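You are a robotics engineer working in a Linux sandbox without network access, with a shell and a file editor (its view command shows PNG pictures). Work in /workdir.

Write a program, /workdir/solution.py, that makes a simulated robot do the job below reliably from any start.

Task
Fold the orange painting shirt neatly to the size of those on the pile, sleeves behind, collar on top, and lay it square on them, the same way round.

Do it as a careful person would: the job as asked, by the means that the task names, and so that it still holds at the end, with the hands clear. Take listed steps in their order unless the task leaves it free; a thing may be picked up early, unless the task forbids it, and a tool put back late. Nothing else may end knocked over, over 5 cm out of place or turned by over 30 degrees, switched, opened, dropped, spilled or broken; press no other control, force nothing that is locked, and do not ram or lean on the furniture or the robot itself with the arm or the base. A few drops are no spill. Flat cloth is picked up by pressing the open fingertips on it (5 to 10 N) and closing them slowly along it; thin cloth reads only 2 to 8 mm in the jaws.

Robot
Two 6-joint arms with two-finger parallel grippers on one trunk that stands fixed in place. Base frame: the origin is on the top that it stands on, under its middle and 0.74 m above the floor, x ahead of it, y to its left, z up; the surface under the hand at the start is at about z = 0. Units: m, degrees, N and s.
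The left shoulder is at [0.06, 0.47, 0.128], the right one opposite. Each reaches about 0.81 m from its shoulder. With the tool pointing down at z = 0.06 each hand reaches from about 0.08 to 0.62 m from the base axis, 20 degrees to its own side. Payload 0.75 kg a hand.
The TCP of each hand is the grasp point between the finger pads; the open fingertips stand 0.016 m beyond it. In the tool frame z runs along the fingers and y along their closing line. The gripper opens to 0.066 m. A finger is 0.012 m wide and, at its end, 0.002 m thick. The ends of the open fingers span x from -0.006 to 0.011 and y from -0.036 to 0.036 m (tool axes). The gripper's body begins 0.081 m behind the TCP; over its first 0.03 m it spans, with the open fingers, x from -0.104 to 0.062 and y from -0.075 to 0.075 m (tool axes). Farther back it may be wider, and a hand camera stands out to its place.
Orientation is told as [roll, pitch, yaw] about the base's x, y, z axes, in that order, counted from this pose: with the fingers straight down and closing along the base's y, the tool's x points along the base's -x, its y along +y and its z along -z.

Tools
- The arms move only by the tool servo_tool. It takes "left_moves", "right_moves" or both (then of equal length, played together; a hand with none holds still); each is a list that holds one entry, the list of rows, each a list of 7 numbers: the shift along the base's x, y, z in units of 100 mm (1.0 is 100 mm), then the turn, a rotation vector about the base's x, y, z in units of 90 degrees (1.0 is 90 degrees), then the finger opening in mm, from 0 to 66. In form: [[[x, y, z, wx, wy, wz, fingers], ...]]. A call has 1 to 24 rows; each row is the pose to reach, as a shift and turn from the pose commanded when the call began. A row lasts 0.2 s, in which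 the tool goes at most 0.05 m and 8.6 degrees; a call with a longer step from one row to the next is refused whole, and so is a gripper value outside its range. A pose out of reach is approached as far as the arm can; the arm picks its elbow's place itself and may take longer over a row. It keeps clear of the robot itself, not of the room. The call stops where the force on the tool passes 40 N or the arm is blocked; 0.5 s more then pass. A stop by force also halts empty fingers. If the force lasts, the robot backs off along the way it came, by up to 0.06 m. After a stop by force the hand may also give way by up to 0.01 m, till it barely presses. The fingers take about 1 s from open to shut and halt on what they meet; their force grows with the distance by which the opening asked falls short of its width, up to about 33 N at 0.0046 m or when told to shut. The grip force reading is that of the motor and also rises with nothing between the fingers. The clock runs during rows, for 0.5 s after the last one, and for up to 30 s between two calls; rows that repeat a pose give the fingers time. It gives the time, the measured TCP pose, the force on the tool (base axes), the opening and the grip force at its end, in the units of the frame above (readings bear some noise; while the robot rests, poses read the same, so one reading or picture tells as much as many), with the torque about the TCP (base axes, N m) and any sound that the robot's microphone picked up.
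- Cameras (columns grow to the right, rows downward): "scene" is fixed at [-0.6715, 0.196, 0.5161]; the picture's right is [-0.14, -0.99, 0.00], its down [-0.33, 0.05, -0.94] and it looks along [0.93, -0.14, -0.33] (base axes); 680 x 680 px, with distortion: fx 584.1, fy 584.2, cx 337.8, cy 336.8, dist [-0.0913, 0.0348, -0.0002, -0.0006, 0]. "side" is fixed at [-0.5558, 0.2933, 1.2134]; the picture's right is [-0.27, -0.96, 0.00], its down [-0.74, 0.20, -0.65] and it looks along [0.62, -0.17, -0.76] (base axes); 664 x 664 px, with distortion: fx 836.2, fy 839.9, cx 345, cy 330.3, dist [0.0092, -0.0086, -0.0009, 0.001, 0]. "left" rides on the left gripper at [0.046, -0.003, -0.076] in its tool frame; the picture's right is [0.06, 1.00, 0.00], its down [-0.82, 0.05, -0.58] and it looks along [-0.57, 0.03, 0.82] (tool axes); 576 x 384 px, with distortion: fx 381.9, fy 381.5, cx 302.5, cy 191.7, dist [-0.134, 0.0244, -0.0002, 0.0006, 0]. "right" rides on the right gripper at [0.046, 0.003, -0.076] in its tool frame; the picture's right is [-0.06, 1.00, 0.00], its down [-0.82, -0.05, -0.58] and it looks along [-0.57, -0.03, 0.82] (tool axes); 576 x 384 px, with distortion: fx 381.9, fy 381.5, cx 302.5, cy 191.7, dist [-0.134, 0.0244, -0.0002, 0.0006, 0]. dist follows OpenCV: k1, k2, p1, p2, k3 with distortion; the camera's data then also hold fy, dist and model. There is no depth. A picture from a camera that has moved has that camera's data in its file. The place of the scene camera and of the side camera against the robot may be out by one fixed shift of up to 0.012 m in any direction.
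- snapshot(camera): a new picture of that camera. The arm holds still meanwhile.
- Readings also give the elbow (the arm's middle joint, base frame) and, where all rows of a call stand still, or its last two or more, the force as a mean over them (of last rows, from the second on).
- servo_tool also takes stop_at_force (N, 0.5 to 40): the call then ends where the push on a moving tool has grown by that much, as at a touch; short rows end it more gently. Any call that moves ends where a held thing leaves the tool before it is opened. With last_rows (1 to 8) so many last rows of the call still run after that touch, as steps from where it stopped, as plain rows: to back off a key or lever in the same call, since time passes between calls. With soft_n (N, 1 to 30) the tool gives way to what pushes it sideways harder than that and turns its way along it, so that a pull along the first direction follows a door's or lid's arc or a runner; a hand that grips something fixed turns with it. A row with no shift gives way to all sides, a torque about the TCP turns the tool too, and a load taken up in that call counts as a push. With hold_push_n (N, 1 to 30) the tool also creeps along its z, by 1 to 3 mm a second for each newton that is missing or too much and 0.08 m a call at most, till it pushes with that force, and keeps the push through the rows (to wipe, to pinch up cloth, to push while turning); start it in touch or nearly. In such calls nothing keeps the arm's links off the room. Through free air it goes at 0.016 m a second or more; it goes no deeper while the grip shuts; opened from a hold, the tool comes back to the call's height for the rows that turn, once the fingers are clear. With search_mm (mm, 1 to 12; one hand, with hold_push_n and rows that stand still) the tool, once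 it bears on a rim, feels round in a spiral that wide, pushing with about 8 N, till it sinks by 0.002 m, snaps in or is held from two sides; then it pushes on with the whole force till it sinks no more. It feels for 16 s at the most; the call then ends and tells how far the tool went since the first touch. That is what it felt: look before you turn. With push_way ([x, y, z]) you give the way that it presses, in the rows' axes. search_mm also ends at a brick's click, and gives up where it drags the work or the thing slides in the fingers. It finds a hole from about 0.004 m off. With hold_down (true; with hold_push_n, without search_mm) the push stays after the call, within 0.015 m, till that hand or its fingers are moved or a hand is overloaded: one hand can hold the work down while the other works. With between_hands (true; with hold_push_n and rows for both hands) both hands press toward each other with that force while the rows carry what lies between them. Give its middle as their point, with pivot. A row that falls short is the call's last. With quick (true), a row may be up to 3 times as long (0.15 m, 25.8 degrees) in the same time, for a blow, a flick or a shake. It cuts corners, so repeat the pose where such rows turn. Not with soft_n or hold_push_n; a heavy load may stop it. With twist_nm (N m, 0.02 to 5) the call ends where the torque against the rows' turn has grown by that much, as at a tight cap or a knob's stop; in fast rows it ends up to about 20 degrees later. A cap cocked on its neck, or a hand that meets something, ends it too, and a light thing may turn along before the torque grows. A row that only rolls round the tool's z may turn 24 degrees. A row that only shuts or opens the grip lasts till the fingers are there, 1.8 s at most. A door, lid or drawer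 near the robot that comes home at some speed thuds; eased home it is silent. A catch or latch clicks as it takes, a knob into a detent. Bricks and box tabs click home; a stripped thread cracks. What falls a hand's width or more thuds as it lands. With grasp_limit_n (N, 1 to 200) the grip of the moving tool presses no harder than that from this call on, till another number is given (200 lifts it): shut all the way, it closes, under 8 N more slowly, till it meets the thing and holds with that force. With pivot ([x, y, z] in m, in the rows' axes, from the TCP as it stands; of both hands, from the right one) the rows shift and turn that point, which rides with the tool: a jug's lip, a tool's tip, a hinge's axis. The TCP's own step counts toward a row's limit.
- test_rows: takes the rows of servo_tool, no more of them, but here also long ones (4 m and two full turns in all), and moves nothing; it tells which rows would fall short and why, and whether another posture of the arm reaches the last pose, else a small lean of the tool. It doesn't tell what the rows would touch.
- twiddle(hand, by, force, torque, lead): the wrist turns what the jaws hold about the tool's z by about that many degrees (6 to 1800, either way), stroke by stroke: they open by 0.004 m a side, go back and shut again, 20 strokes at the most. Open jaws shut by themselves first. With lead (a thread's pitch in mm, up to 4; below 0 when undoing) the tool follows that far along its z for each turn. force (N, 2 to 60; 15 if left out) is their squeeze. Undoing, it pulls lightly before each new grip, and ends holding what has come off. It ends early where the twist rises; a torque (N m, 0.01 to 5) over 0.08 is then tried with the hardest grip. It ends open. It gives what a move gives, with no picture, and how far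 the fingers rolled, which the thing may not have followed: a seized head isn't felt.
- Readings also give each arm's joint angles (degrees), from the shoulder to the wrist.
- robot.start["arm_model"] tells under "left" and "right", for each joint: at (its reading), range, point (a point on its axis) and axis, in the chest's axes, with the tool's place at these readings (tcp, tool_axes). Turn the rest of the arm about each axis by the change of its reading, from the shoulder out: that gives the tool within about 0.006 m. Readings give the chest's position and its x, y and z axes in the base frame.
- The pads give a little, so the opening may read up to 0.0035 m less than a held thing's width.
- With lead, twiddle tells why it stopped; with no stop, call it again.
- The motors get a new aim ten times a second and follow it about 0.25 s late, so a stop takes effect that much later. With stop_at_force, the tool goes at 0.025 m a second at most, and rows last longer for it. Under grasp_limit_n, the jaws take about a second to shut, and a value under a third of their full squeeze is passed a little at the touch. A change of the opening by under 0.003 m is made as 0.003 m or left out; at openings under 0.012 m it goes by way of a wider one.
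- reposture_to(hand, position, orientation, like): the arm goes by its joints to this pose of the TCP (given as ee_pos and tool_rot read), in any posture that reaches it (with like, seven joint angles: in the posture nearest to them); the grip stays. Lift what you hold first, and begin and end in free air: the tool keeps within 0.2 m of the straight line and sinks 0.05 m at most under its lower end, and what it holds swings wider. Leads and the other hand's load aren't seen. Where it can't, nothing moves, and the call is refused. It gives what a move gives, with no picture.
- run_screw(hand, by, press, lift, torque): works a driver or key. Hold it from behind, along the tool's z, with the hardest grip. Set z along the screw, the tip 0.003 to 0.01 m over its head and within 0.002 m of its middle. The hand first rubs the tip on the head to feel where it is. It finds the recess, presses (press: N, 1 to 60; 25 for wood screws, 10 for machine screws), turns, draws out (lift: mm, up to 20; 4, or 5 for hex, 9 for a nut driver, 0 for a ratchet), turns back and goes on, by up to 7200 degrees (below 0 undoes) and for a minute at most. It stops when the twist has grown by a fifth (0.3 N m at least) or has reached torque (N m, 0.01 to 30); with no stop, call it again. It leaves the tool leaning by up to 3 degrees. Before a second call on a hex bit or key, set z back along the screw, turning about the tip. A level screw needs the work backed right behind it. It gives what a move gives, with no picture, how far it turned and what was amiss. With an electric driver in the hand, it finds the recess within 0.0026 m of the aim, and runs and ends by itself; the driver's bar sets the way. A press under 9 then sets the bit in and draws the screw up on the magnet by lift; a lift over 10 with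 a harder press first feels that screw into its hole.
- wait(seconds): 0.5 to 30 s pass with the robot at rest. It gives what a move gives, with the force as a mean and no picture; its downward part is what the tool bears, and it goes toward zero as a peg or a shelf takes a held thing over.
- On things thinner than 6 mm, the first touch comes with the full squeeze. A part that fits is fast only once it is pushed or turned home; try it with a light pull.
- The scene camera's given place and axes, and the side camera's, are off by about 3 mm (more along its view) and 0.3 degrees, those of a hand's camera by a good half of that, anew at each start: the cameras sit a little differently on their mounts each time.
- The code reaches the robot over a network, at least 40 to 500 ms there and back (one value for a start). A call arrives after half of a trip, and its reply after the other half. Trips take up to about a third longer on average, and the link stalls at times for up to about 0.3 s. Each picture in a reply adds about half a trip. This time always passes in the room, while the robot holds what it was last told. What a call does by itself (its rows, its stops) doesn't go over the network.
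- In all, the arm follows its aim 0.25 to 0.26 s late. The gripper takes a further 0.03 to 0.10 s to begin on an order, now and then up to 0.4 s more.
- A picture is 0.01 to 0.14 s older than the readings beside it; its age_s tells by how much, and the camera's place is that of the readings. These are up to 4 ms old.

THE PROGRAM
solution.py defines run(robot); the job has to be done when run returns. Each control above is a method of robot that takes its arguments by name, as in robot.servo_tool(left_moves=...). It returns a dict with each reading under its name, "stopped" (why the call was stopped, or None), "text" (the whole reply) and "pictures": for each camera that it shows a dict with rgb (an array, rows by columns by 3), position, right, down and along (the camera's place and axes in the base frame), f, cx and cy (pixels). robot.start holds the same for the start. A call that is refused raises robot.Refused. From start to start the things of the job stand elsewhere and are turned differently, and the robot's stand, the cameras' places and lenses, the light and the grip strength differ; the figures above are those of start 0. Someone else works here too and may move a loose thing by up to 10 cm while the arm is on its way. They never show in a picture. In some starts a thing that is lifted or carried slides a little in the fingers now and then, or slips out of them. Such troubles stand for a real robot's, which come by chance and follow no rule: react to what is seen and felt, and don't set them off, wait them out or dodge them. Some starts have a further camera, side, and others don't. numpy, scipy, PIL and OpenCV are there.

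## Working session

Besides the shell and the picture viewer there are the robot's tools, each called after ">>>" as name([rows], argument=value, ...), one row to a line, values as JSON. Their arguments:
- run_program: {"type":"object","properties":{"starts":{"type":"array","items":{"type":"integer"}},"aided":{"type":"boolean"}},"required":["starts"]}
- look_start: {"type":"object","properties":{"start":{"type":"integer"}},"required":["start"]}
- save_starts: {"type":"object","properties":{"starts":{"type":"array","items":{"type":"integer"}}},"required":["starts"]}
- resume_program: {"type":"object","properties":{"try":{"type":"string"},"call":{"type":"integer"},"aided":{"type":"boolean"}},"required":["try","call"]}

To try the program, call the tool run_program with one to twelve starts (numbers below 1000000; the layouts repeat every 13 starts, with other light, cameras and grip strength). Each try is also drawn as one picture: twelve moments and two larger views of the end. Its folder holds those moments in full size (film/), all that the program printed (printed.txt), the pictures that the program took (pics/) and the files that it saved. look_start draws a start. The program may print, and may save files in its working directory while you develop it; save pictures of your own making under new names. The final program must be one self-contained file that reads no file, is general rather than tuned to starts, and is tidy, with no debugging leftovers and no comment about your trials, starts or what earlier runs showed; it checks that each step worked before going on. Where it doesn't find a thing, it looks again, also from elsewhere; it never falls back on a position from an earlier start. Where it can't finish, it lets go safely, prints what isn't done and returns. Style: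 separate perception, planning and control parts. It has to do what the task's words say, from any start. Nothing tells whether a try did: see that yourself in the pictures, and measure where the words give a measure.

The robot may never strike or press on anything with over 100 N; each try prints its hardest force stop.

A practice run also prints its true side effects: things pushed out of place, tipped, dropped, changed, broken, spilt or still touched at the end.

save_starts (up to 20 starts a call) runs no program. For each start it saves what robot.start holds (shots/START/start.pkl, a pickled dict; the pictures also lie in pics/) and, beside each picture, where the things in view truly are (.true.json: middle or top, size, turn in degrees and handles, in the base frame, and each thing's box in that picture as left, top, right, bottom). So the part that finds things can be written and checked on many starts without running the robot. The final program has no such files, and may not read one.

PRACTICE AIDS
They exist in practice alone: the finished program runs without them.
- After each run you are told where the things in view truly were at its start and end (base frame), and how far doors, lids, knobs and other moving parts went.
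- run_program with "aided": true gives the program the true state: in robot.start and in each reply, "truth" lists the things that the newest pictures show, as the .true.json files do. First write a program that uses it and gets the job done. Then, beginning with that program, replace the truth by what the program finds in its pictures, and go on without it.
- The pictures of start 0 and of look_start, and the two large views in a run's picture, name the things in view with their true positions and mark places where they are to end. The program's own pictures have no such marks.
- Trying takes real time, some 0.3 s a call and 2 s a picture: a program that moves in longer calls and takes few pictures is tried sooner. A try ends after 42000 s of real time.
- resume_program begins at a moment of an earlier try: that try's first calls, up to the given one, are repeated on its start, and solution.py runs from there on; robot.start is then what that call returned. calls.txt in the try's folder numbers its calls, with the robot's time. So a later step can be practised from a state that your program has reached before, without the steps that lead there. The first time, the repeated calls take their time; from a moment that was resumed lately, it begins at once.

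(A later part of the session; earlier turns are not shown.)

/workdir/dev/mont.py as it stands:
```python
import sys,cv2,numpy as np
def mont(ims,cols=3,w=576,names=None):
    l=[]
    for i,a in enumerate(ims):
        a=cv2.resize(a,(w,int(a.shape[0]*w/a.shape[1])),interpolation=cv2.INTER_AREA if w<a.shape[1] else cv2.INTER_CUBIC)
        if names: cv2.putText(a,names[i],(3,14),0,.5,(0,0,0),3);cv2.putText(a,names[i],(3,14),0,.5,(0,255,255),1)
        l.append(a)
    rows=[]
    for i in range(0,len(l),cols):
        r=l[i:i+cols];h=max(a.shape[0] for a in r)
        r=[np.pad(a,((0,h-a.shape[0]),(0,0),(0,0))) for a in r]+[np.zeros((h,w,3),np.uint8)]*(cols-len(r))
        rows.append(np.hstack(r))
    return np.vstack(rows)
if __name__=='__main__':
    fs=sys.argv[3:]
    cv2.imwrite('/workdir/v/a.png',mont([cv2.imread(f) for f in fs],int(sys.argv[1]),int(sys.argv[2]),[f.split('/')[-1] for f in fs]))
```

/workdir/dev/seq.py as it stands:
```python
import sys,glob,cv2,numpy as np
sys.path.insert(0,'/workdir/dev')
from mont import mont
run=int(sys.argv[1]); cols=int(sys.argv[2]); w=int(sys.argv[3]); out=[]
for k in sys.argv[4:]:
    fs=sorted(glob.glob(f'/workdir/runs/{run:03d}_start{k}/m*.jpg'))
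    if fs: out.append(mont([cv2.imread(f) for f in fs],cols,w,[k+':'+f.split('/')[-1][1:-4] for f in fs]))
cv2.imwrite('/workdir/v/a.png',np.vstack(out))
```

View /workdir/v/a.png

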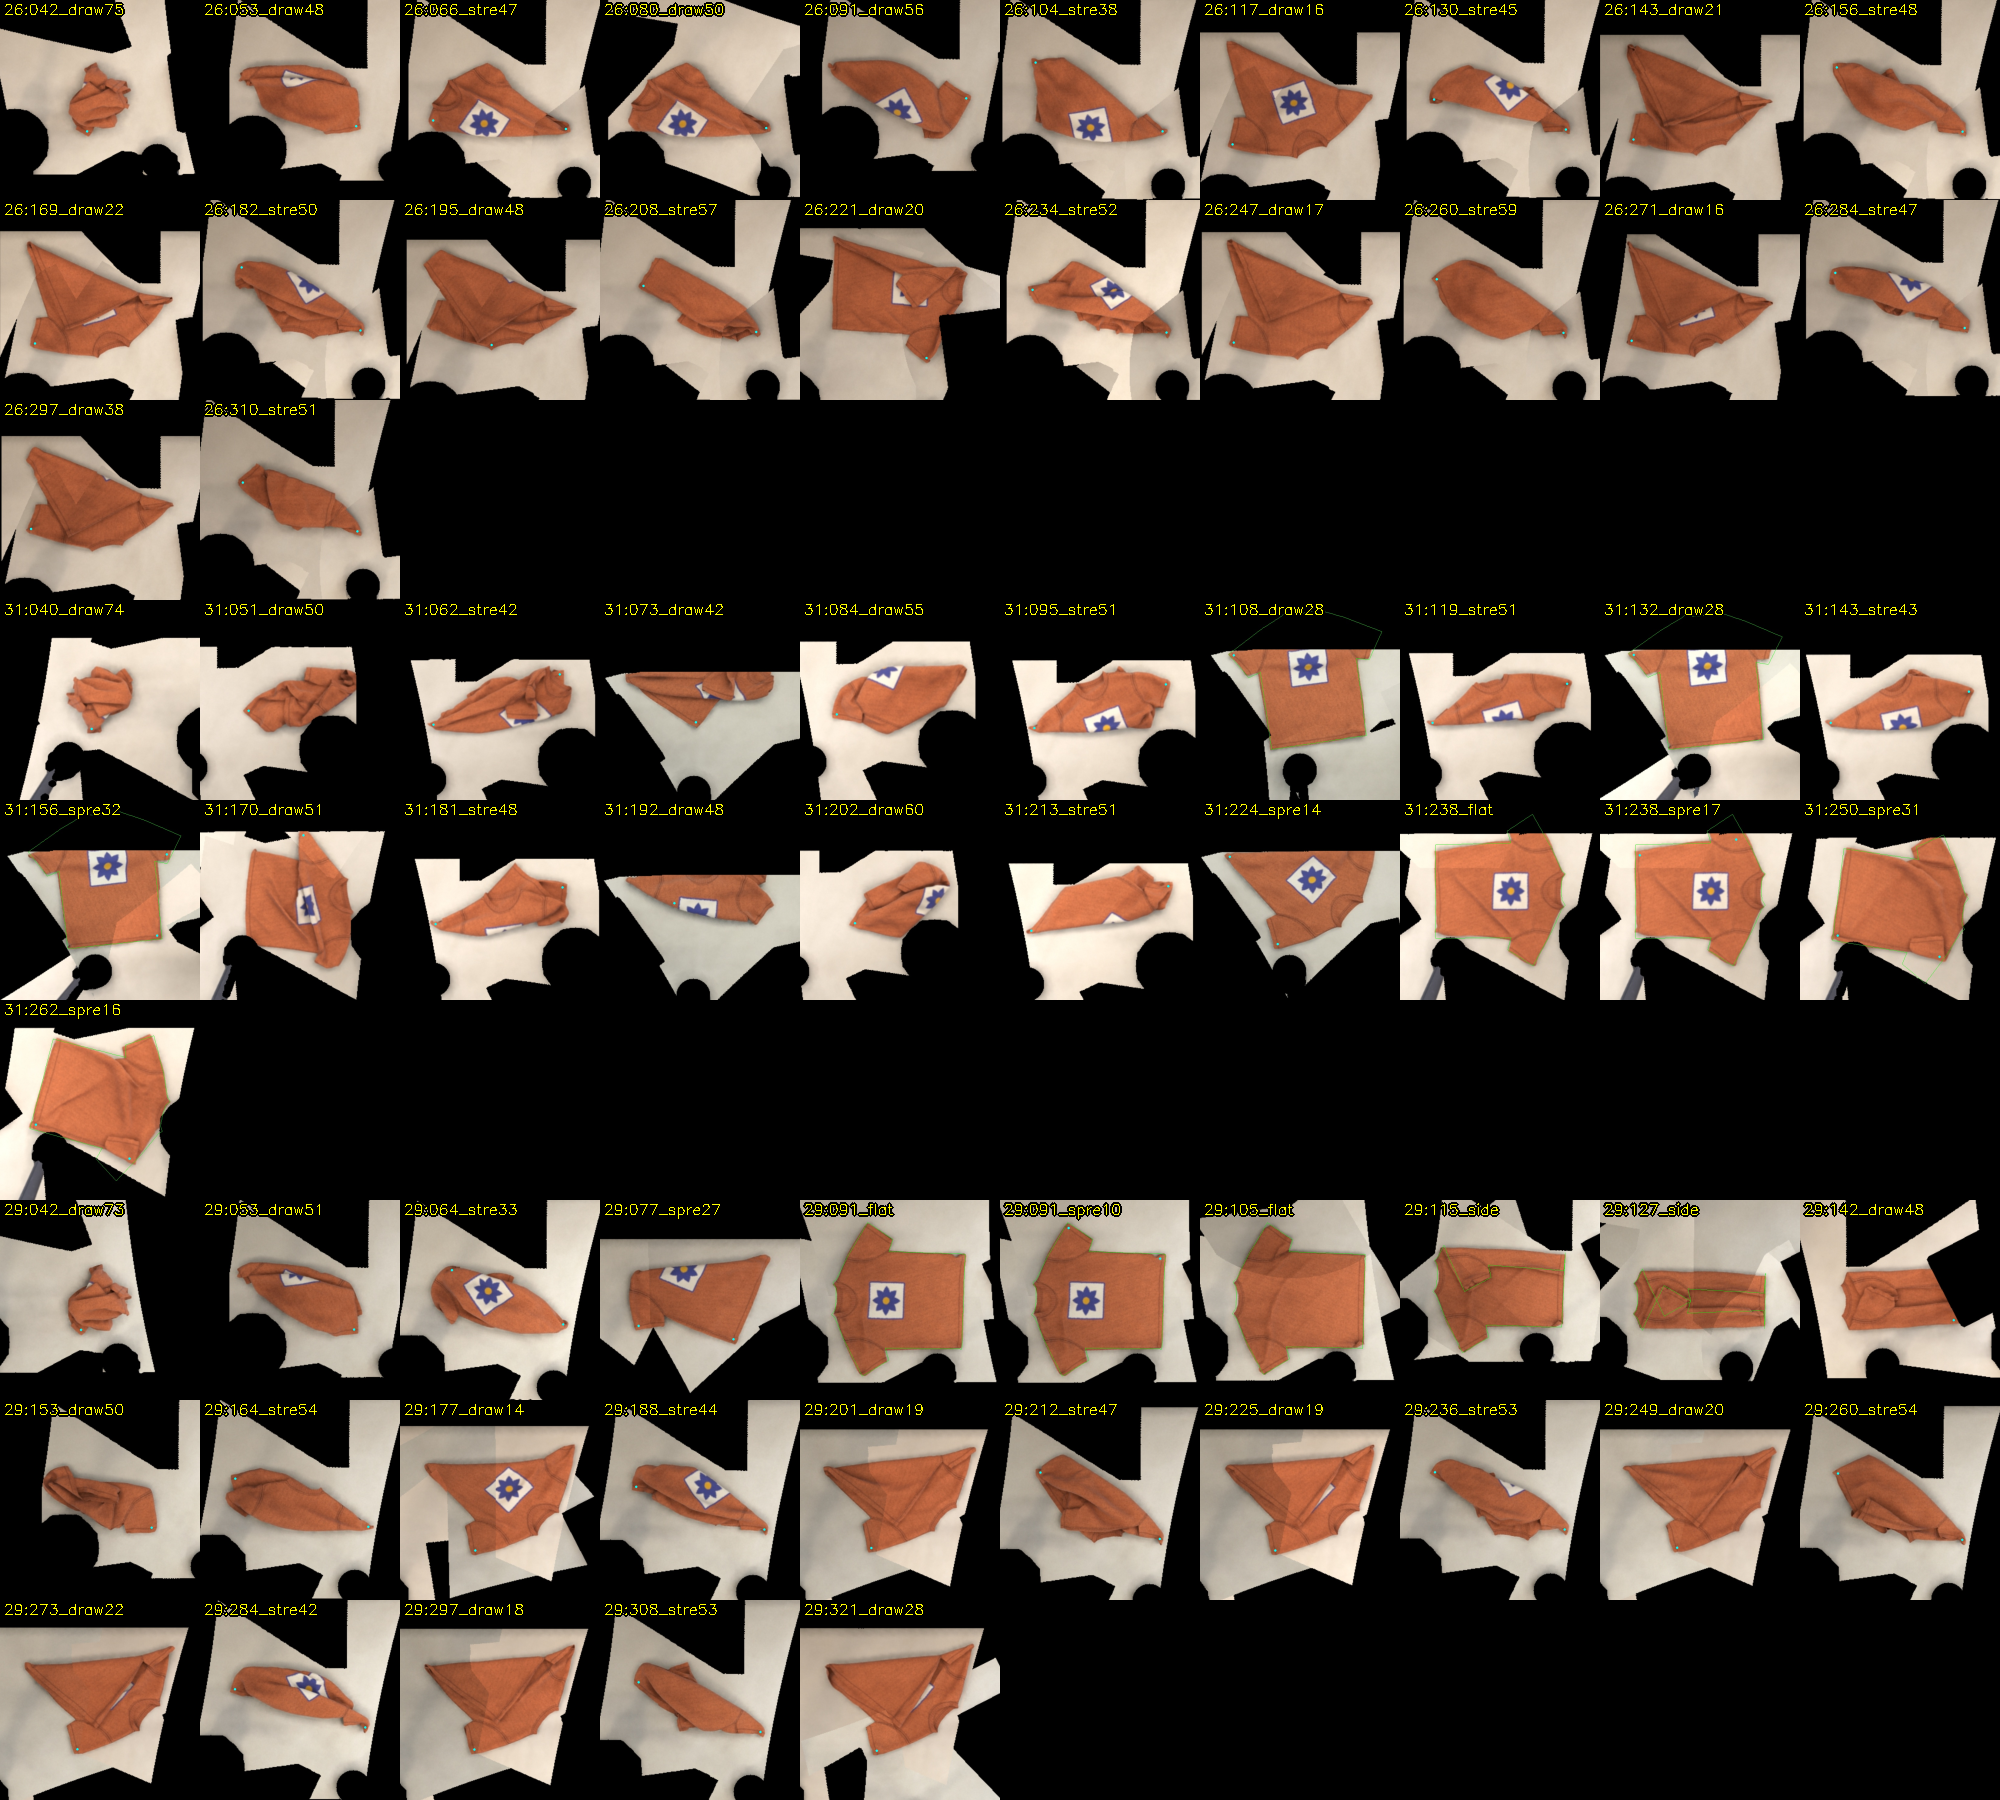

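```bash
cd /workdir && for k in 29 35 38; do echo == $k; grep -B3 -A14 "MOVE towing" runs/017_start$k/log.txt | grep -v view | cut -c1-330; done; dev/py dev/seq.py 17 10 200 27 30 36
```

```text
== 29
#128 t=255.0 r=3099 r n=8q tip [ 0.336 -0.287  0.455] err [-3.6  0.9  0.5] q [  55    0   47  -39  117 -131] F [-2.3, -2.4, -4.7] w 65.7 0.0  
STRIP [ 0.224 -0.097] 89.9 L 0.434 W 0.186 bulge 0.004 widths [0.165 0.189 0.189]
MOVE towing 0.07 16 from [[0.28, -0.081, 0.0], [0.163, -0.08, 0.0]] to [[0.28, -0.268, 0.061], [0.163, -0.268, 0.061]] (7,)
#130 t=258.9 r=3113 l n=12q tip [ 0.163 -0.08   0.075] err [-7.4 -5.1  4.2] q [ 84  45  47 -11  87 -96] F [-0.2, 6.6, -0.8] w 31.9 0.1  
#130 t=258.9 r=3113 r n=12q tip [ 0.28  -0.081  0.075] err [-8.3  4.2  5.1] q [54 28 78 13 84 52] F [-2.4, -4.1, -0.1] w 31.6 0.1  
#133 t=261.5 r=3122 r n=2 tip [ 0.28  -0.081  0.004] err [-2.  -0.5  3. ] q [54 33 84 14 74 49] F [0.7, 0.6, 1.3] w 31.6 0.1  
#133 t=261.5 r=3122 l n=2 tip [ 0.163 -0.08   0.004] err [-1. -0.  5.] q [ 84  48  56 -12  76 -93] F [-0.4, -1.2, 1.7] w 31.9 0.0  
#134 t=268.7 PINCH r [ 0.2772 -0.0791  0.0012] aim [ 0.2805 -0.0807  0.004 ] F [-0.8, -1.6, 8.5] w 4.0 10.4 
#134 t=268.7 PINCH l [ 0.1638 -0.0822  0.0047] aim [ 0.1635 -0.0805  0.004 ] F [-0.8, 4.2, 7.6] w 5.0 33.4 
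#135 t=273.5 r=3394 r n=20 tip [ 0.28  -0.288  0.136] err [-0.9 -1.5 -1. ] q [ 33  -2 109   9  87  31] F [-0.3, 1.0, -2.1] w 21.5 0.0  
#135 t=273.5 r=3394 l n=20 tip [ 0.163 -0.288  0.136] err [ -2.6  -1.9 -11.5] q [ 86  53  43 -34  23 -71] F [-0.3, -7.1, -2.3] w 21.7 0.2  
held True
#136 t=275.8 r=3402 l n=14q tip [ 0.278 -0.12   0.263] err [0. 0. 0.] q [ 75  22  65 -22  46 -74] F [0.2, 3.7, -2.1] w 66.0 0.0 stopped in row 6 (left hand): the force on the tool passed its limit at 52 N (the readings are from after the stop) (hand on the other arm); the commanded pose is now the measured one ['stops so far: 1,
#136 t=275.8 r=3402 r n=14q tip [ 0.277 -0.157  0.232] err [0. 0. 0.] q [40  2 88 27 91 62] F [3.2, 2.3, 0.4] w 66.0 0.0 stopped in row 6 (left hand): the force on the tool passed its limit at 52 N (the readings are from after the stop) (hand on the other arm); the commanded pose is now the measured one ['stops so far: 1, the ha
LETGO <run_path>.Trouble: a move was cut short (stopped in row 6 (left hand): the force on the tool passed its limit at 52 N (the readings are from after the stop) (hand on the other arm); the commanded pose is now the measured one)
#137 t=276.5 r=3404 r n=1 tip [ 0.277 -0.157  0.232] err [ 0.6 -2.6 -0.8] q [40  2 88 27 91 62] F [3.6, 2.7, 0.6] w 66.0 0.1  ['stops so far: 1, the hardest at 52 N']
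#138 t=277.3 r=3405 l n=1 tip [ 0.278 -0.12   0.263] err [ 1.  -3.4  1.3] q [ 75  22  65 -22  46 -74] F [-0.4, 4.7, -2.1] w 66.0 0.1  ['stops so far: 1, the hardest at 52 N']
== 35
STRIP [ 0.204 -0.126] 85.5 L 0.433 W 0.185 bulge 0.006 widths [0.17  0.185 0.188]
blocked right ndarray [2] [ 0.151 -0.107  0.004]
noplan towing the right hand cannot follow the path
MOVE towing 0.06 15 from [[0.272, -0.117, 0.0], [0.151, -0.107, 0.0]] to [[0.26, -0.275, 0.061], [0.138, -0.264, 0.061]] (7,)
#210 t=415.7 r=4403 l n=12q tip [ 0.151 -0.107  0.075] err [-1.1 -0.   4.5] q [  85   53   31  -11   93 -100] F [0.3, 8.1, -0.6] w 32.0 0.0  
#210 t=415.7 r=4403 r n=12q tip [ 0.272 -0.117  0.075] err [-2.9 -0.3 -0.1] q [54 19 92 10 76 55] F [-0.5, -0.8, 1.6] w 32.0 0.0  
#213 t=418.4 r=4414 r n=2 tip [ 0.272 -0.117  0.004] err [-0.6  1.   2.3] q [54 25 98 11 64 53] F [1.4, 0.8, 2.1] w 32.0 0.0  
#213 t=418.4 r=4414 l n=2 tip [ 0.151 -0.107  0.004] err [ 0.2 -0.3  5.7] q [ 85  54  44 -11  81 -97] F [0.6, -1.9, 1.2] w 32.0 0.1  
#214 t=422.0 PINCH r [ 0.2708 -0.1151  0.0005] aim [ 0.2723 -0.1174  0.004 ] F [-0.5, 0.9, 7.6] w 2.6 21.9 
#214 t=422.0 PINCH l [ 0.1517 -0.1079  0.0042] aim [ 0.1507 -0.1069  0.004 ] F [0.2, 4.2, 7.6] w 1.8 21.8 
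#215 t=426.9 r=4602 r n=19 tip [ 0.258 -0.295  0.136] err [ 0.  -0.1 -1.4] q [ 35 -10 116   7  82  38] F [-0.4, -0.2, -2.5] w 22.6 0.0  
#215 t=426.9 r=4602 l n=19 tip [ 0.137 -0.284  0.136] err [-0.1 -0.5 -4.3] q [ 88  52  44 -29  26 -77] F [0.2, -6.3, -1.6] w 21.8 0.0  
held True
#216 t=429.3 r=4608 l n=14q tip [ 0.261 -0.082  0.292] err [0. 0. 0.] q [ 75  16  66 -16  54 -82] F [-0.9, 4.6, -2.4] w 65.8 0.0 stopped in row 7 (left hand): the force on the tool passed its limit at 46 N (the readings are from after the stop) (hand on the other arm); the commanded pose is now the measured one ['stops so far: 1
#216 t=429.3 r=4608 r n=14q tip [ 0.264 -0.129  0.264] err [0. 0. 0.] q [51  2 79 14 92 84] F [3.3, 2.6, 1.9] w 65.8 0.1 stopped in row 7 (left hand): the force on the tool passed its limit at 46 N (the readings are from after the stop) (hand on the other arm); the commanded pose is now the measured one ['stops so far: 1, the ha
LETGO <run_path>.Trouble: a move was cut short (stopped in row 7 (left hand): the force on the tool passed its limit at 46 N (the readings are from after the stop) (hand on the other arm); the commanded pose is now the measured one)
#217 t=430.1 r=4610 r n=1 tip [ 0.264 -0.129  0.264] err [ 0.9 -2.5 -2.2] q [51  2 79 14 92 84] F [3.8, 2.7, 1.8] w 65.8 0.1  ['stops so far: 1, the hardest at 46 N']
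#218 t=430.9 r=4611 l n=1 tip [ 0.261 -0.082  0.292] err [ 1.2 -3.4  0.7] q [ 75  16  66 -16  54 -82] F [-1.2, 4.5, -1.8] w 65.8 0.0  ['stops so far: 1, the hardest at 46 N']
== 38
#142 t=307.2 r=3734 r n=9q tip [ 0.208 -0.401  0.342] err [-0.2 -0.4  2.8] q [  25  -42  100    0  105 -165] F [1.5, 0.6, 2.6] w 66.0 0.0  
STRIP [0.204 0.051] -91.4 L 0.437 W 0.175 bulge 0.003 widths [0.151 0.175 0.177]
MOVE towing 0.5 17 from [[0.15, 0.041, 0.0], [0.253, 0.028, 0.0]] to [[0.156, 0.275, 0.06], [0.259, 0.262, 0.06]] (7,)
#144 t=312.4 r=3748 l n=16q tip [0.253 0.028 0.075] err [ 0.6 -0.   2.2] q [ 56  43  56  25 100  55] F [-3.7, 3.7, -1.0] w 31.7 0.1  
#144 t=312.4 r=3748 r n=16q tip [0.15  0.041 0.075] err [-0.8 -0.1  6.4] q [ 82  36  63  -5  82 -96] F [-0.5, -4.9, 0.0] w 31.9 0.1  
#147 t=315.4 r=3762 r n=2 tip [0.15  0.041 0.004] err [ 1.5 -0.3  3.4] q [ 80  40  69   1  72 -99] F [1.0, 0.6, 1.4] w 31.9 0.1  
#147 t=315.4 r=3762 l n=2 tip [0.253 0.028 0.004] err [-0.3 -0.5  3.6] q [56 47 62 24 91 50] F [-0.5, -0.2, 1.9] w 31.7 0.1  
#148 t=322.7 PINCH r [0.1517 0.0412 0.0015] aim [0.1502 0.0407 0.004 ] F [-0.7, -1.3, 8.9] w 3.5 33.2 
#148 t=322.7 PINCH l [0.2508 0.0242 0.0005] aim [0.2529 0.0282 0.004 ] F [0.0, 0.5, 7.4] w 3.5 5.6 
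#149 t=328.0 r=4070 r n=20 tip [0.156 0.295 0.135] err [-1.  -0.6 -9.1] q [ 88  56  38 -46  27 -57] F [0.2, 7.2, -0.5] w 22.2 0.1  
#149 t=328.0 r=4070 l n=20 tip [0.259 0.282 0.135] err [-1.  -0.  -4.6] q [ 36  -4 111   8  87  34] F [0.0, -0.3, -2.1] w 22.0 0.1  
held True
#150 t=330.3 r=4077 l n=14q tip [0.238 0.223 0.242] err [0. 0. 0.] q [ 46 -12  98  11  92  69] F [4.2, -30.9, -5.7] w 66.0 0.0 stopped in row 5 (right hand): the force on the tool passed its limit at 66 N (the readings are from after the stop) (hand on the other arm); the commanded pose is now the measured one ['stops so far: 1,
#150 t=330.3 r=4077 r n=14q tip [0.234 0.177 0.255] err [0. 0. 0.] q [ 82  30  57 -32  44 -64] F [-3.5, 35.8, 4.7] w 66.0 0.0 stopped in row 5 (right hand): the force on the tool passed its limit at 66 N (the readings are from after the stop) (hand on the other arm); the commanded pose is now the measured one ['stops so far: 1, 
LETGO <run_path>.Trouble: a move was cut short (stopped in row 5 (right hand): the force on the tool passed its limit at 66 N (the readings are from after the stop) (hand on the other arm); the commanded pose is now the measured one)
#151 t=331.3 r=4080 l n=1 tip [0.238 0.223 0.242] err [ 12.3  15.2 -15.8] q [ 46 -12  98  11  92  69] F [-0.5, 0.6, 1.9] w 66.0 0.0  ['stops so far: 1, the hardest at 66 N']
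#152 t=332.2 r=4082 r n=1 tip [0.234 0.177 0.255] err [ 13.2  17.9 -17.3] q [ 82  30  57 -32  44 -64] F [0.1, -4.5, -1.3] w 66.0 0.0  ['stops so far: 1, the hardest at 66 N']
```

View /workdir/v/a.png

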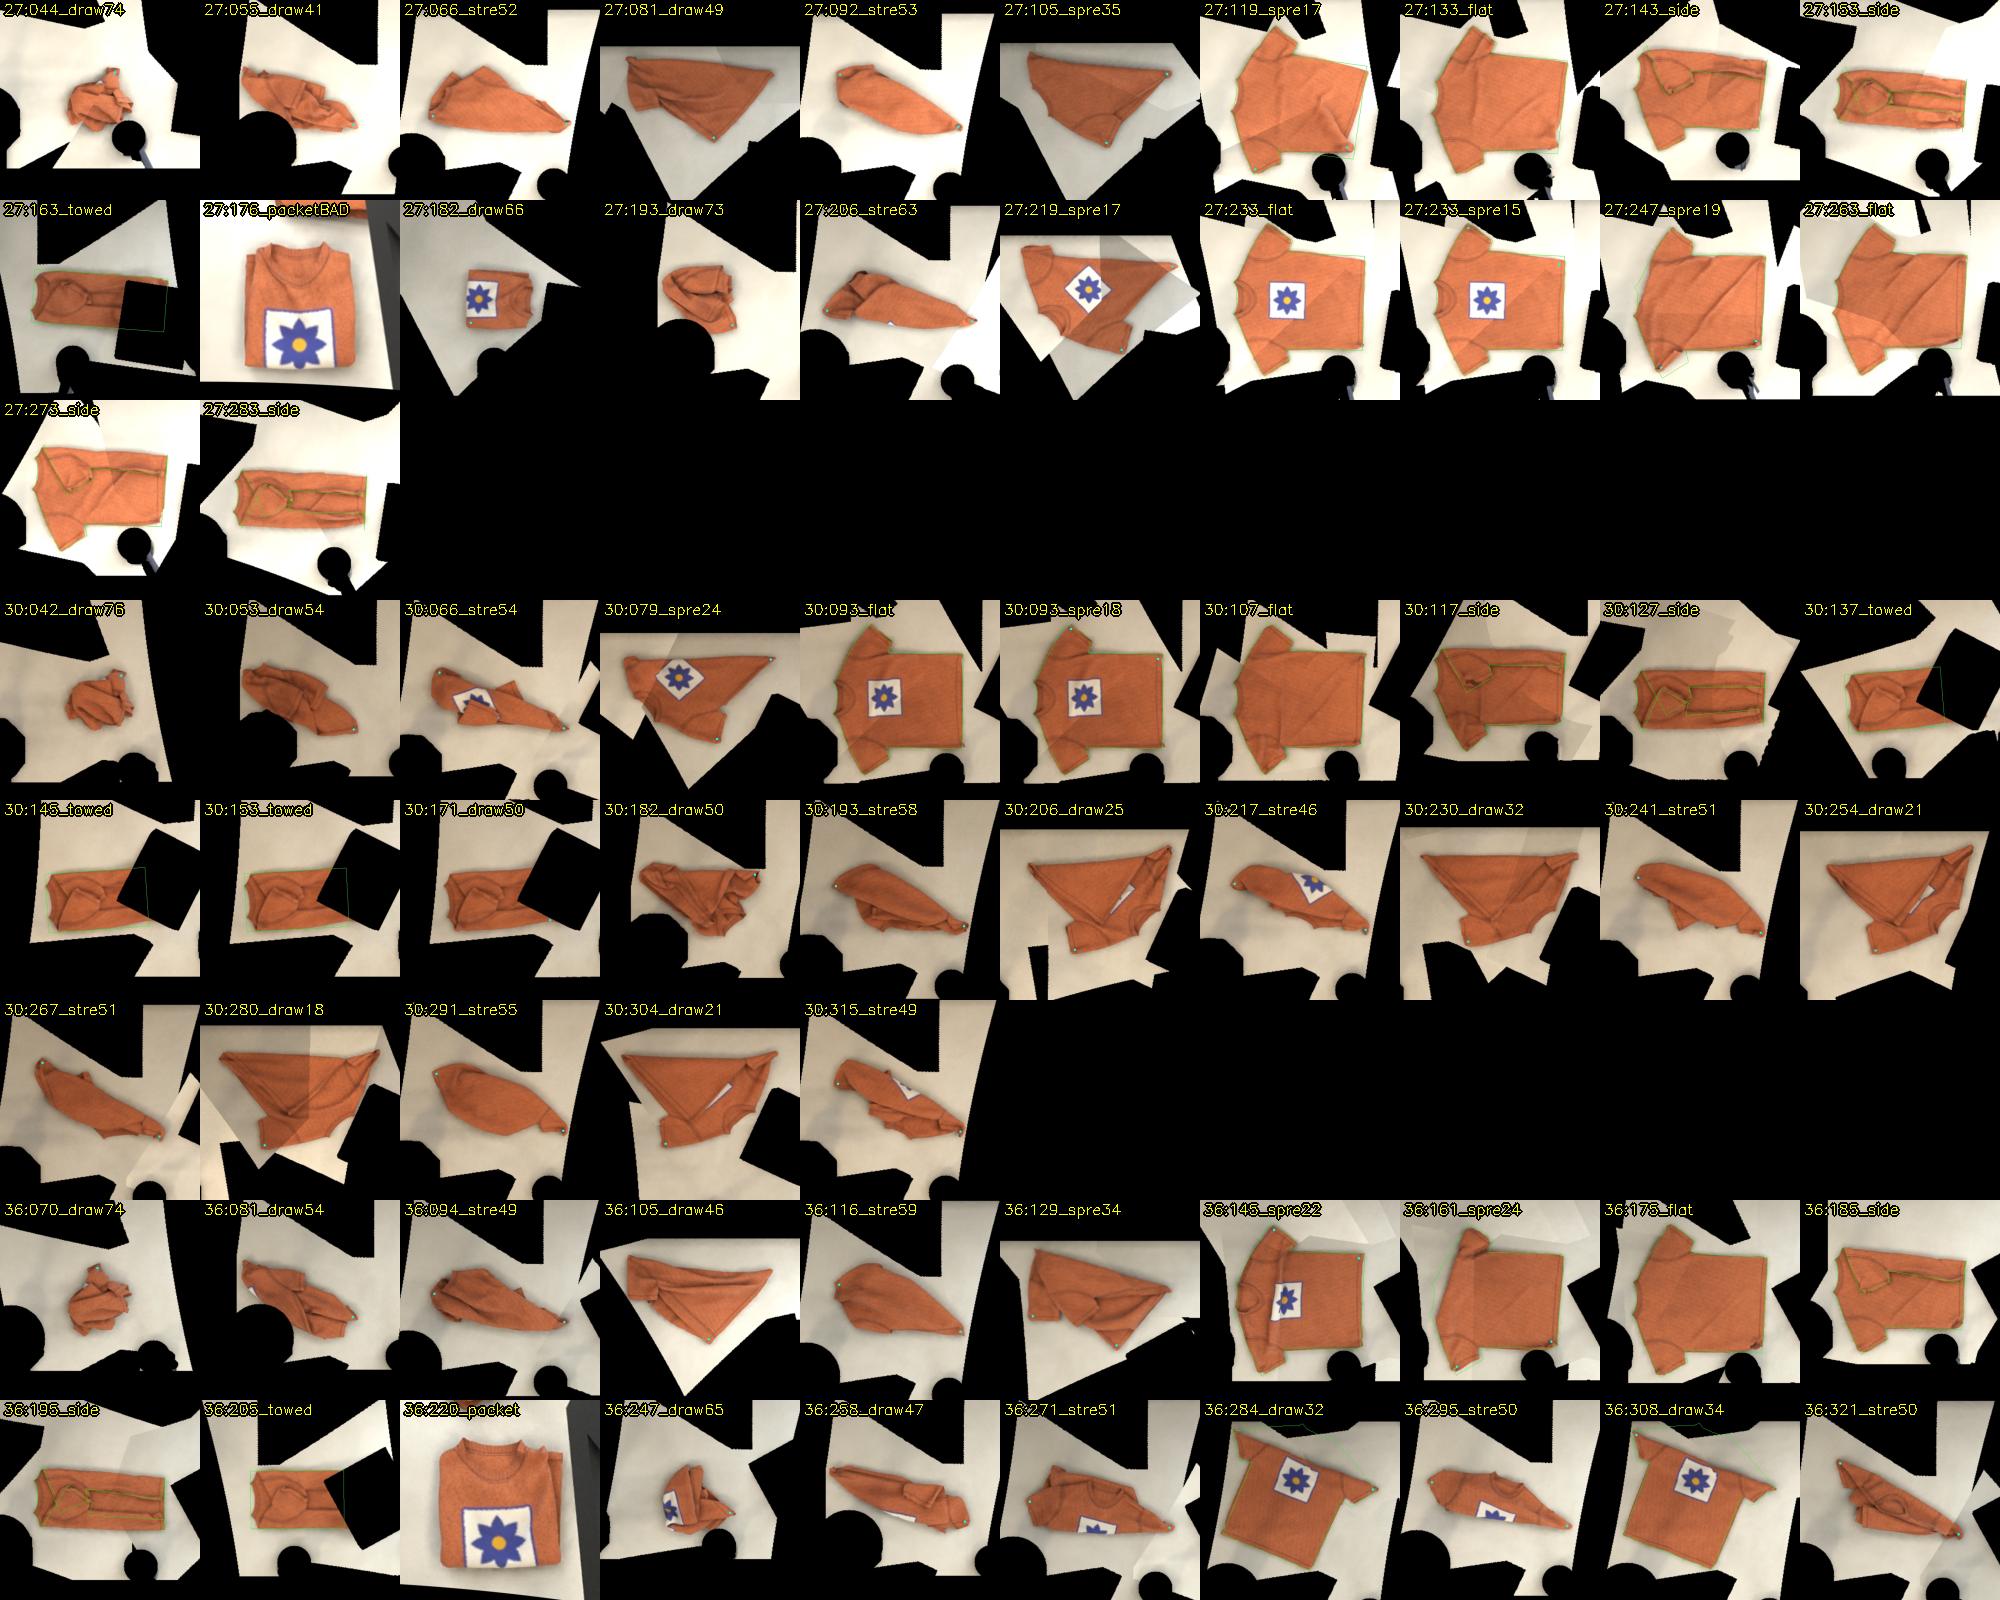

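```bash
cd /workdir && for k in 30 33 27 36; do echo == $k; grep -A9 "^TOWED\|^PACKET" runs/017_start$k/log.txt | grep -v "view\|^--\|n=[0-9]*q" | cut -c1-200; grep "^TOP\|^STRIP" runs/017_start$k/log.txt; done; echo == 26; grep -B8 "LETGO" runs/017_start26/log.txt | cut -c1-400 | head -12
```

```text
== 30
TOWED [ 0.225 -0.178] 94.7 L 0.318 W 0.194 bulge 0.031 widths [0.034 0.194 0.194]
MOVE half_fold 0.17 26 from [[0.275, 0.118, 0.0], [0.13, 0.105, 0.0]] to [[0.287, -0.022, 0.03], [0.141, -0.034, 0.03]] (7,)
#141 t=288.5 r=3385 l n=2 tip [0.275 0.118 0.004] err [-0.   1.   1.8] q [51 27 95 15 68 49] F [0.4, -1.6, 1.3] w 31.9 0.1  
#141 t=288.5 r=3385 r n=2 tip [0.13  0.105 0.004] err [-1.4  0.7  1. ] q [ 86  54  44  -6  81 -98] F [-0.2, 0.0, 1.7] w 32.0 0.0  
#142 t=291.3 PINCH l [0.2734 0.1158 0.0033] aim [0.2752 0.1183 0.004 ] F [0.3, -0.9, 9.4] w 0.0 25.8 
#142 t=291.3 PINCH r [0.1295 0.1071 0.0033] aim [0.1298 0.1052 0.004 ] F [0.8, 1.3, 6.2] w 2.9 32.7 
#143 t=292.5 r=3490 l n=3 tip [0.275 0.118 0.075] err [-0.6 -0.5 -3.4] q [51 21 89 14 79 52] F [-0.3, -0.2, -2.9] w 32.0 0.0  
#143 t=292.5 r=3490 r n=3 tip [0.13  0.105 0.075] err [ -0.5  -2.2 -13.1] q [  86   53   31   -6   95 -100] F [0.5, 1.2, -2.0] w 31.9 0.1  
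TOWED [ 0.221 -0.19 ] 93.8 L 0.331 W 0.194 bulge 0.017 widths [0.025 0.193 0.191]
MOVE half_fold 0.19 26 from [[0.273, 0.118, 0.0], [0.131, 0.103, 0.0]] to [[0.282, -0.021, 0.03], [0.14, -0.03, 0.03]] (10,)
#149 t=303.4 r=3520 l n=2 tip [0.273 0.118 0.004] err [ 1.1 -0.1  2.2] q [51 26 95 15 68 49] F [0.7, -1.5, 2.1] w 32.0 0.0  
#149 t=303.4 r=3520 r n=2 tip [0.131 0.103 0.004] err [-1.3  0.3  3.3] q [ 85  52  46  -6  80 -97] F [0.0, 1.8, 1.8] w 31.9 0.1  
#150 t=310.6 PINCH l [0.2731 0.1135 0.0033] aim [0.2732 0.1181 0.004 ] F [0.1, -0.8, 10.1] w 0.0 3.4 
#150 t=310.6 PINCH r [0.1317 0.1064 0.0031] aim [0.1309 0.1025 0.004 ] F [-0.9, 0.6, 11.0] w 3.5 33.1 
#151 t=311.8 r=3850 l n=3 tip [0.273 0.118 0.075] err [ 1.5 -1.  -5.6] q [51 21 90 14 79 51] F [0.0, 0.8, -2.2] w 32.0 0.0  
#151 t=311.8 r=3850 r n=3 tip [0.131 0.103 0.075] err [  0.5  -0.7 -14.1] q [ 85  51  35  -6  93 -99] F [0.3, 0.7, -1.9] w 32.4 0.1  
TOWED [ 0.219 -0.193] 93.0 L 0.338 W 0.193 bulge 0.019 widths [0.023 0.193 0.19 ]
MOVE half_fold 0.19 26 from [[0.273, 0.124, 0.0], [0.132, 0.106, 0.0]] to [[0.281, -0.024, 0.03], [0.14, -0.032, 0.03]] (13,)
#157 t=322.9 r=3888 l n=2 tip [0.273 0.124 0.004] err [1.1 0.5 2.2] q [51 26 96 15 68 47] F [1.3, -0.1, 2.4] w 32.0 0.1  
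#157 t=322.9 r=3888 r n=2 tip [0.132 0.106 0.004] err [-0.1 -1.7  2.7] q [ 87  53  46 -11  79 -94] F [-1.5, -3.3, 1.1] w 32.0 0.1  
#158 t=326.5 PINCH l [0.2727 0.1184 0.003 ] aim [0.2735 0.1235 0.004 ] F [-0.6, -0.8, 12.3] w 0.0 25.7 
#158 t=326.5 PINCH r [0.1338 0.1091 0.0027] aim [0.1322 0.106  0.004 ] F [-0.3, -3.4, 13.2] w 3.1 32.7 
#159 t=327.7 r=4011 l n=3 tip [0.273 0.124 0.075] err [-0.   0.5 -8.5] q [51 20 91 14 79 50] F [0.3, 0.6, -1.9] w 32.0 0.0  
#159 t=327.7 r=4011 r n=3 tip [0.132 0.106 0.075] err [  0.4  -3.  -18.7] q [ 87  51  35 -11  92 -96] F [0.2, 0.4, -1.7] w 32.1 0.0  
STRIP [ 0.226 -0.081] 90.3 L 0.436 W 0.193 bulge 0.002 widths [0.167 0.194 0.194]
== 33
TOWED [ 0.215 -0.124] 95.3 L 0.262 W 0.183 bulge 0.047 widths [0.184 0.183 0.18 ]
MOVE half_fold 0.22 25 from [[0.259, 0.114, 0.0], [0.127, 0.108, 0.0]] to [[0.273, -0.038, 0.03], [0.141, -0.05, 0.03]] (7,)
#149 t=314.6 r=3510 l n=2 tip [0.259 0.114 0.004] err [1.2 0.  1.6] q [53 26 96 15 68 52] F [0.2, -0.4, 1.0] w 31.5 0.1  
#149 t=314.6 r=3510 r n=2 tip [0.127 0.108 0.004] err [0.5 0.7 6.6] q [ 87  55  42  -8  83 -98] F [0.0, 0.9, 1.2] w 31.7 0.0  
#150 t=318.3 PINCH l [0.2589 0.1116 0.0015] aim [0.2586 0.1142 0.004 ] F [0.8, 0.4, 9.9] w 1.9 31.8 
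#150 t=318.3 PINCH r [0.1279 0.1091 0.0014] aim [0.1266 0.1079 0.004 ] F [0.4, 1.1, 6.2] w 2.9 32.3 
#151 t=322.5 r=3843 l n=18 tip [0.248 0.226 0.125] err [ 0.7  1.3 -3.2] q [ 43   0 108  12  83  46] F [-1.9, 2.3, -1.0] w 1.9 31.8  
#151 t=322.5 r=3843 r n=18 tip [0.117 0.214 0.125] err [-1.3  0.5 -5.8] q [ 88  46  43  -9  55 -97] F [0.9, 3.5, -2.0] w 2.3 32.0  
PACKET False [0.193 0.139] -88.6 L 0.215 W 0.193 bulge 0.001 widths [0.191 0.195 0.189] flower [0.0573 0.0022] collar [0.2153 0.0331] nape -0.004
LETGO <run_path>.Trouble: the shirt is not folded like the others
#159 t=335.7 r=4043 r n=1 tip [ 0.212 -0.035  0.464] err [-2.7 -3.   3.1] q [  89   12   37  -42   96 -127] F [0.0, -3.1, -2.3] w 65.9 0.1  
#160 t=336.5 r=4045 l n=1 tip [0.205 0.4   0.343] err [-2.8 -0.9 -2. ] q [ 25 -42 100   0 105  66] F [1.0, -0.9, 1.8] w 65.9 0.0  
STATE opened misfit 56.5 lack 177 share 0.18 print 837 flanks [(62, 206), (65, 192), (68, 206)]
TOWED [ 0.228 -0.133] 86.8 L 0.271 W 0.194 bulge 0.102 widths [0.196 0.193 0.191]
MOVE half_fold 0.13 26 from [[0.313, 0.109, 0.0], [0.171, 0.115, 0.0]] to [[0.305, -0.042, 0.03], [0.162, -0.034, 0.03]] (7,)
#246 t=545.3 r=6807 l n=2 tip [0.313 0.109 0.004] err [-0.4  1.5  3. ] q [49 33 83 12 75 41] F [-0.2, -1.1, 2.0] w 31.9 0.0  
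#246 t=545.3 r=6807 r n=2 tip [0.171 0.115 0.004] err [ 0.1 -1.   4.8] q [ 88  60  34 -23  86 -88] F [0.3, -1.8, 0.6] w 31.5 0.0  
#247 t=552.5 PINCH l [0.3121 0.1093 0.0005] aim [0.3134 0.1087 0.004 ] F [0.6, -2.5, 8.9] w 2.7 8.3 
#247 t=552.5 PINCH r [0.1715 0.1152 0.0007] aim [0.1705 0.1146 0.004 ] F [0.5, -0.5, 8.2] w 4.0 8.8 
#248 t=557.2 r=7209 l n=19 tip [0.319 0.215 0.145] err [-2.9  2.6  0.6] q [39 12 89 10 93 35] F [-3.3, 3.4, -0.6] w 2.3 7.0  
#248 t=557.2 r=7209 r n=19 tip [0.176 0.222 0.145] err [  1.3  -3.3 -10.1] q [ 86  46  44 -26  50 -79] F [1.3, 8.2, 0.6] w 3.6 7.0  
PACKET True [0.243 0.154] -89.9 L 0.223 W 0.209 bulge 0.002 widths [0.207 0.209 0.209] flower [ 0.0624 -0.0082] collar [ 0.2234 -0.0127] nape 0.005
MOVE carrying 1.12 30 from [[0.328, 0.002, 0.004], [0.159, 0.002, 0.004]] to [[0.215, -0.144, 0.063], [0.245, -0.31, 0.063]] (7,)
#259 t=575.5 r=7367 l n=2 tip [0.328 0.002 0.008] err [ 1.6 -0.4  2.8] q [ 58  55  41   7  94 -33] F [1.8, -1.9, 1.4] w 45.8 0.0  
#259 t=575.5 r=7367 r n=2 tip [0.159 0.002 0.008] err [ 0.5 -0.9  2.5] q [ 84  42  66 -13  85  -2] F [-1.0, 1.2, 1.0] w 46.0 0.2  
#260 t=578.5 PINCH l [ 0.3227 -0.0005  0.0044] aim [0.3276 0.002  0.008 ] F [-1.1, 0.3, 10.4] w 6.3 31.9 
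#260 t=578.5 PINCH r [ 0.1689 -0.0007  0.0042] aim [0.1586 0.0016 0.008 ] F [1.8, -0.3, 10.3] w 5.3 32.3 
#261 t=583.0 r=7646 l n=19 tip [ 0.127 -0.112  0.234] err [-10.2  -2.6   4.2] q [81 31 44  5 80 67] F [-1.7, -6.1, 0.8] w 5.9 32.1  
#261 t=583.0 r=7646 r n=19 tip [ 0.085 -0.275  0.234] err [ 1.6  1.7 -0.1] q [ 92 -38 120  -8  89 -73] F [1.7, 8.0, 1.2] w 4.8 32.5  
STRIP [ 0.22  -0.062] 90.9 L 0.431 W 0.185 bulge 0.001 widths [0.163 0.185 0.181]
STRIP [ 0.225 -0.078] 87.7 L 0.432 W 0.195 bulge 0.003 widths [0.187 0.196 0.191]
TOP overhang 0.023 shift [ 0.0064 -0.0012] turn 0.8 gaps 0.013
== 27
TOWED [ 0.188 -0.308] 85.7 L 0.440 W 0.176 bulge 0.003 widths [0.019 0.175 0.168]
blocked left ndarray [2] [0.158 0.115 0.004]
noplan half_fold the left hand cannot follow the path
MOVE half_fold 0.28 24 from [[0.277, 0.106, 0.0], [0.158, 0.115, 0.0]] to [[0.262, -0.098, 0.03], [0.142, -0.089, 0.03]] (7,)
#167 t=392.1 r=4700 l n=3 tip [0.277 0.106 0.004] err [-1.5 -0.1  3. ] q [53 30 89 13 72 43] F [-0.2, -0.7, 1.6] w 32.0 0.1  
#167 t=392.1 r=4700 r n=3 tip [0.158 0.115 0.004] err [-0.3  1.2  5.8] q [ 87  61  32 -18  88 -88] F [1.2, 1.4, 1.5] w 32.0 0.1  
#168 t=399.5 PINCH l [ 0.2739  0.1035 -0.0032] aim [0.2772 0.1059 0.004 ] F [-0.4, -0.2, 8.6] w 3.2 10.5 
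#168 t=399.5 PINCH r [0.1578 0.1158 0.0035] aim [0.1576 0.1149 0.004 ] F [0.3, 2.0, 8.4] w 4.8 3.7 
PACKET False [0.215 0.081] -93.4 L 0.199 W 0.187 bulge 0.001 widths [0.187 0.188 0.182] flower [0.0376 0.0015] collar [0.1986 0.0024] nape 0.016
LETGO <run_path>.Trouble: the shirt is not folded like the others
#177 t=419.7 r=5198 r n=1 tip [ 0.21  -0.031  0.465] err [-1.4  5.7  6.6] q [  85    2   53  -32   80 -142] F [-0.5, -2.7, -4.4] w 65.8 0.0  
#178 t=420.8 r=5201 l n=1 tip [0.207 0.4   0.342] err [-4.8 -1.3 -0.1] q [ 25 -42 100   0 105 149] F [1.7, -0.7, 0.8] w 66.0 0.1  
STATE opened misfit 56.6 lack 179 share 0.18 print 878 flanks [(66, 196), (68, 200), (70, 106)]
MOVE drawing_out 0.03 44 from [[0.138, 0.077, 0.004]] to [[0.3, 0.5, 0.02]] (7,)
STRIP [ 0.199 -0.106] 85.2 L 0.428 W 0.177 bulge 0.003 widths [0.159 0.177 0.168]
STRIP [ 0.202 -0.103] 87.8 L 0.434 W 0.183 bulge 0.003 widths [0.159 0.181 0.183]
== 36
TOWED [ 0.21  -0.164] 90.5 L 0.308 W 0.191 bulge 0.015 widths [0.191 0.189 0.191]
MOVE half_fold 0.19 25 from [[0.28, 0.117, 0.0], [0.137, 0.114, 0.0]] to [[0.282, -0.038, 0.03], [0.139, -0.039, 0.03]] (7,)
#209 t=448.1 r=5285 l n=2 tip [0.28  0.117 0.004] err [-1.7 -0.8  3.1] q [51 28 93 14 70 46] F [1.2, -0.4, 1.3] w 32.0 0.1  
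#209 t=448.1 r=5285 r n=2 tip [0.137 0.114 0.004] err [ 2.1 -0.2  4.8] q [ 89  57  39 -18  84 -89] F [0.1, 0.7, 0.6] w 31.7 0.1  
#210 t=451.6 PINCH l [0.2775 0.1133 0.0032] aim [0.2804 0.1168 0.004 ] F [0.8, -1.4, 8.4] w 1.8 30.3 
#210 t=451.6 PINCH r [0.1398 0.1137 0.0039] aim [0.1374 0.1136 0.004 ] F [0.3, -4.9, 7.6] w 2.5 30.1 
#211 t=456.3 r=5525 l n=19 tip [0.28  0.205 0.129] err [-2.1  1.1 -1.6] q [43  8 98 11 87 42] F [-3.0, 2.8, -0.9] w 1.8 29.8  
#211 t=456.3 r=5525 r n=19 tip [0.137 0.204 0.129] err [  0.6  -0.4 -11.1] q [ 90  46  44 -23  57 -82] F [-0.7, 9.0, 0.1] w 2.5 30.5  
PACKET True [0.194 0.144] -90.1 L 0.209 W 0.207 bulge 0.002 widths [0.203 0.207 0.207] flower [0.049  0.0059] collar [0.2094 0.0197] nape 0.015
MOVE carrying 1.07 32 from [[0.277, -0.005, 0.004], [0.11, -0.005, 0.004]] to [[0.209, -0.158, 0.065], [0.289, -0.305, 0.065]] (7,)
#224 t=481.0 r=5707 l n=2 tip [ 0.277 -0.005  0.008] err [-2.9  1.4 -1.4] q [ 63  54  43   6  97 -28] F [0.5, -3.8, 6.2] w 45.4 0.1  
#224 t=481.0 r=5707 r n=2 tip [ 0.11  -0.005  0.008] err [-2.2 -1.7  2.8] q [ 83  16 116   5  19 150] F [-0.9, -2.2, 0.6] w 46.1 0.0  
#225 t=488.3 PINCH l [ 0.2716 -0.0062  0.0043] aim [ 0.2774 -0.0054  0.008 ] F [-2.3, 1.7, 9.2] w 6.1 16.7 
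#225 t=488.3 PINCH r [0.1166 0.0004 0.005 ] aim [ 0.1104 -0.0052  0.008 ] F [1.2, -1.4, 8.2] w 7.2 13.0 
#226 t=493.3 r=6095 l n=21 tip [ 0.138 -0.14   0.232] err [ -5.5  -0.3 -13.2] q [79 34 41  9 75 71] F [0.5, -12.0, 3.3] w 5.4 30.0  
#226 t=493.3 r=6095 r n=21 tip [ 0.121 -0.302  0.232] err [-1.9  2.  -5.8] q [ 59 -41 121   9  91  66] F [0.7, 5.4, 1.1] w 6.5 10.1  
STRIP [ 0.202 -0.083] 86.2 L 0.437 W 0.189 bulge 0.005 widths [0.173 0.19  0.191]
== 26
#65 t=130.3 r=1204 l n=6q tip [ 0.135 -0.011  0.343] err [-1.   2.2  3.9] q [ 61  24  45  53 103 118] F [-3.5, 5.5, -3.9] w 65.9 0.0  
#66 view left [[0.244, 0.261, 0.027], [0.195, 0.014, 0.013], [0.335, 0.269, 0.001], [0.232, 0.352, 0.001]] [0.298, 0.437, 0.002] 0.46 0.048 C [[0.175, 0.009, 0.009], [0.195, 0.014, 0.013], [0.341, 0.413, 0.012], [0.176, 0.45, 0.017]]
STATE hung by a corner misfit 37.9 lack 210 share 0.37 print 922 flanks [(47, 65), (56, 195), (56, 206)]
MOVE stretching 0.62 33 from [[0.208, 0.465, 0.0], [0.181, 0.027, 0.0]] to [[0.588, 0.412, 0.012], [0.412, -0.012, 0.012]] (7,)
#67 t=135.8 r=1220 l n=13q tip [0.208 0.465 0.075] err [-3.5  0.1  1.1] q [ -42    1  139   29   93 -159] F [2.0, 2.1, -0.1] w 31.8 0.0  
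#67 t=135.8 r=1220 r n=13q tip [0.181 0.027 0.075] err [-2.7  3.   1.9] q [ 76  34  66   0  80 -10] F [-0.8, -5.4, 0.0] w 31.8 0.0  
#70 t=139.4 r=1237 l n=2 tip [0.208 0.466 0.016] err [0. 0. 0.] q [ -41    9  142   28   78 -163] F [1.0, 0.3, 1.3] w 31.8 0.1  ["left hand out of reach, approached as far as the arm can: row 2 (row 2: the arm would meet the robot's body; short by 0.012 m and 1.0 degrees)"]
#70 t=139.4 r=1237 r n=2 tip [0.179 0.027 0.009] err [0. 0. 0.] q [ 77  38  73   0  69 -10] F [1.1, 0.9, 1.1] w 31.8 0.1  ["left hand out of reach, approached as far as the arm can: row 2 (row 2: the arm would meet the robot's body; short by 0.012 m and 1.0 degrees)"]
LETGO <run_path>.Trouble: a move was cut short (it fell short)
```

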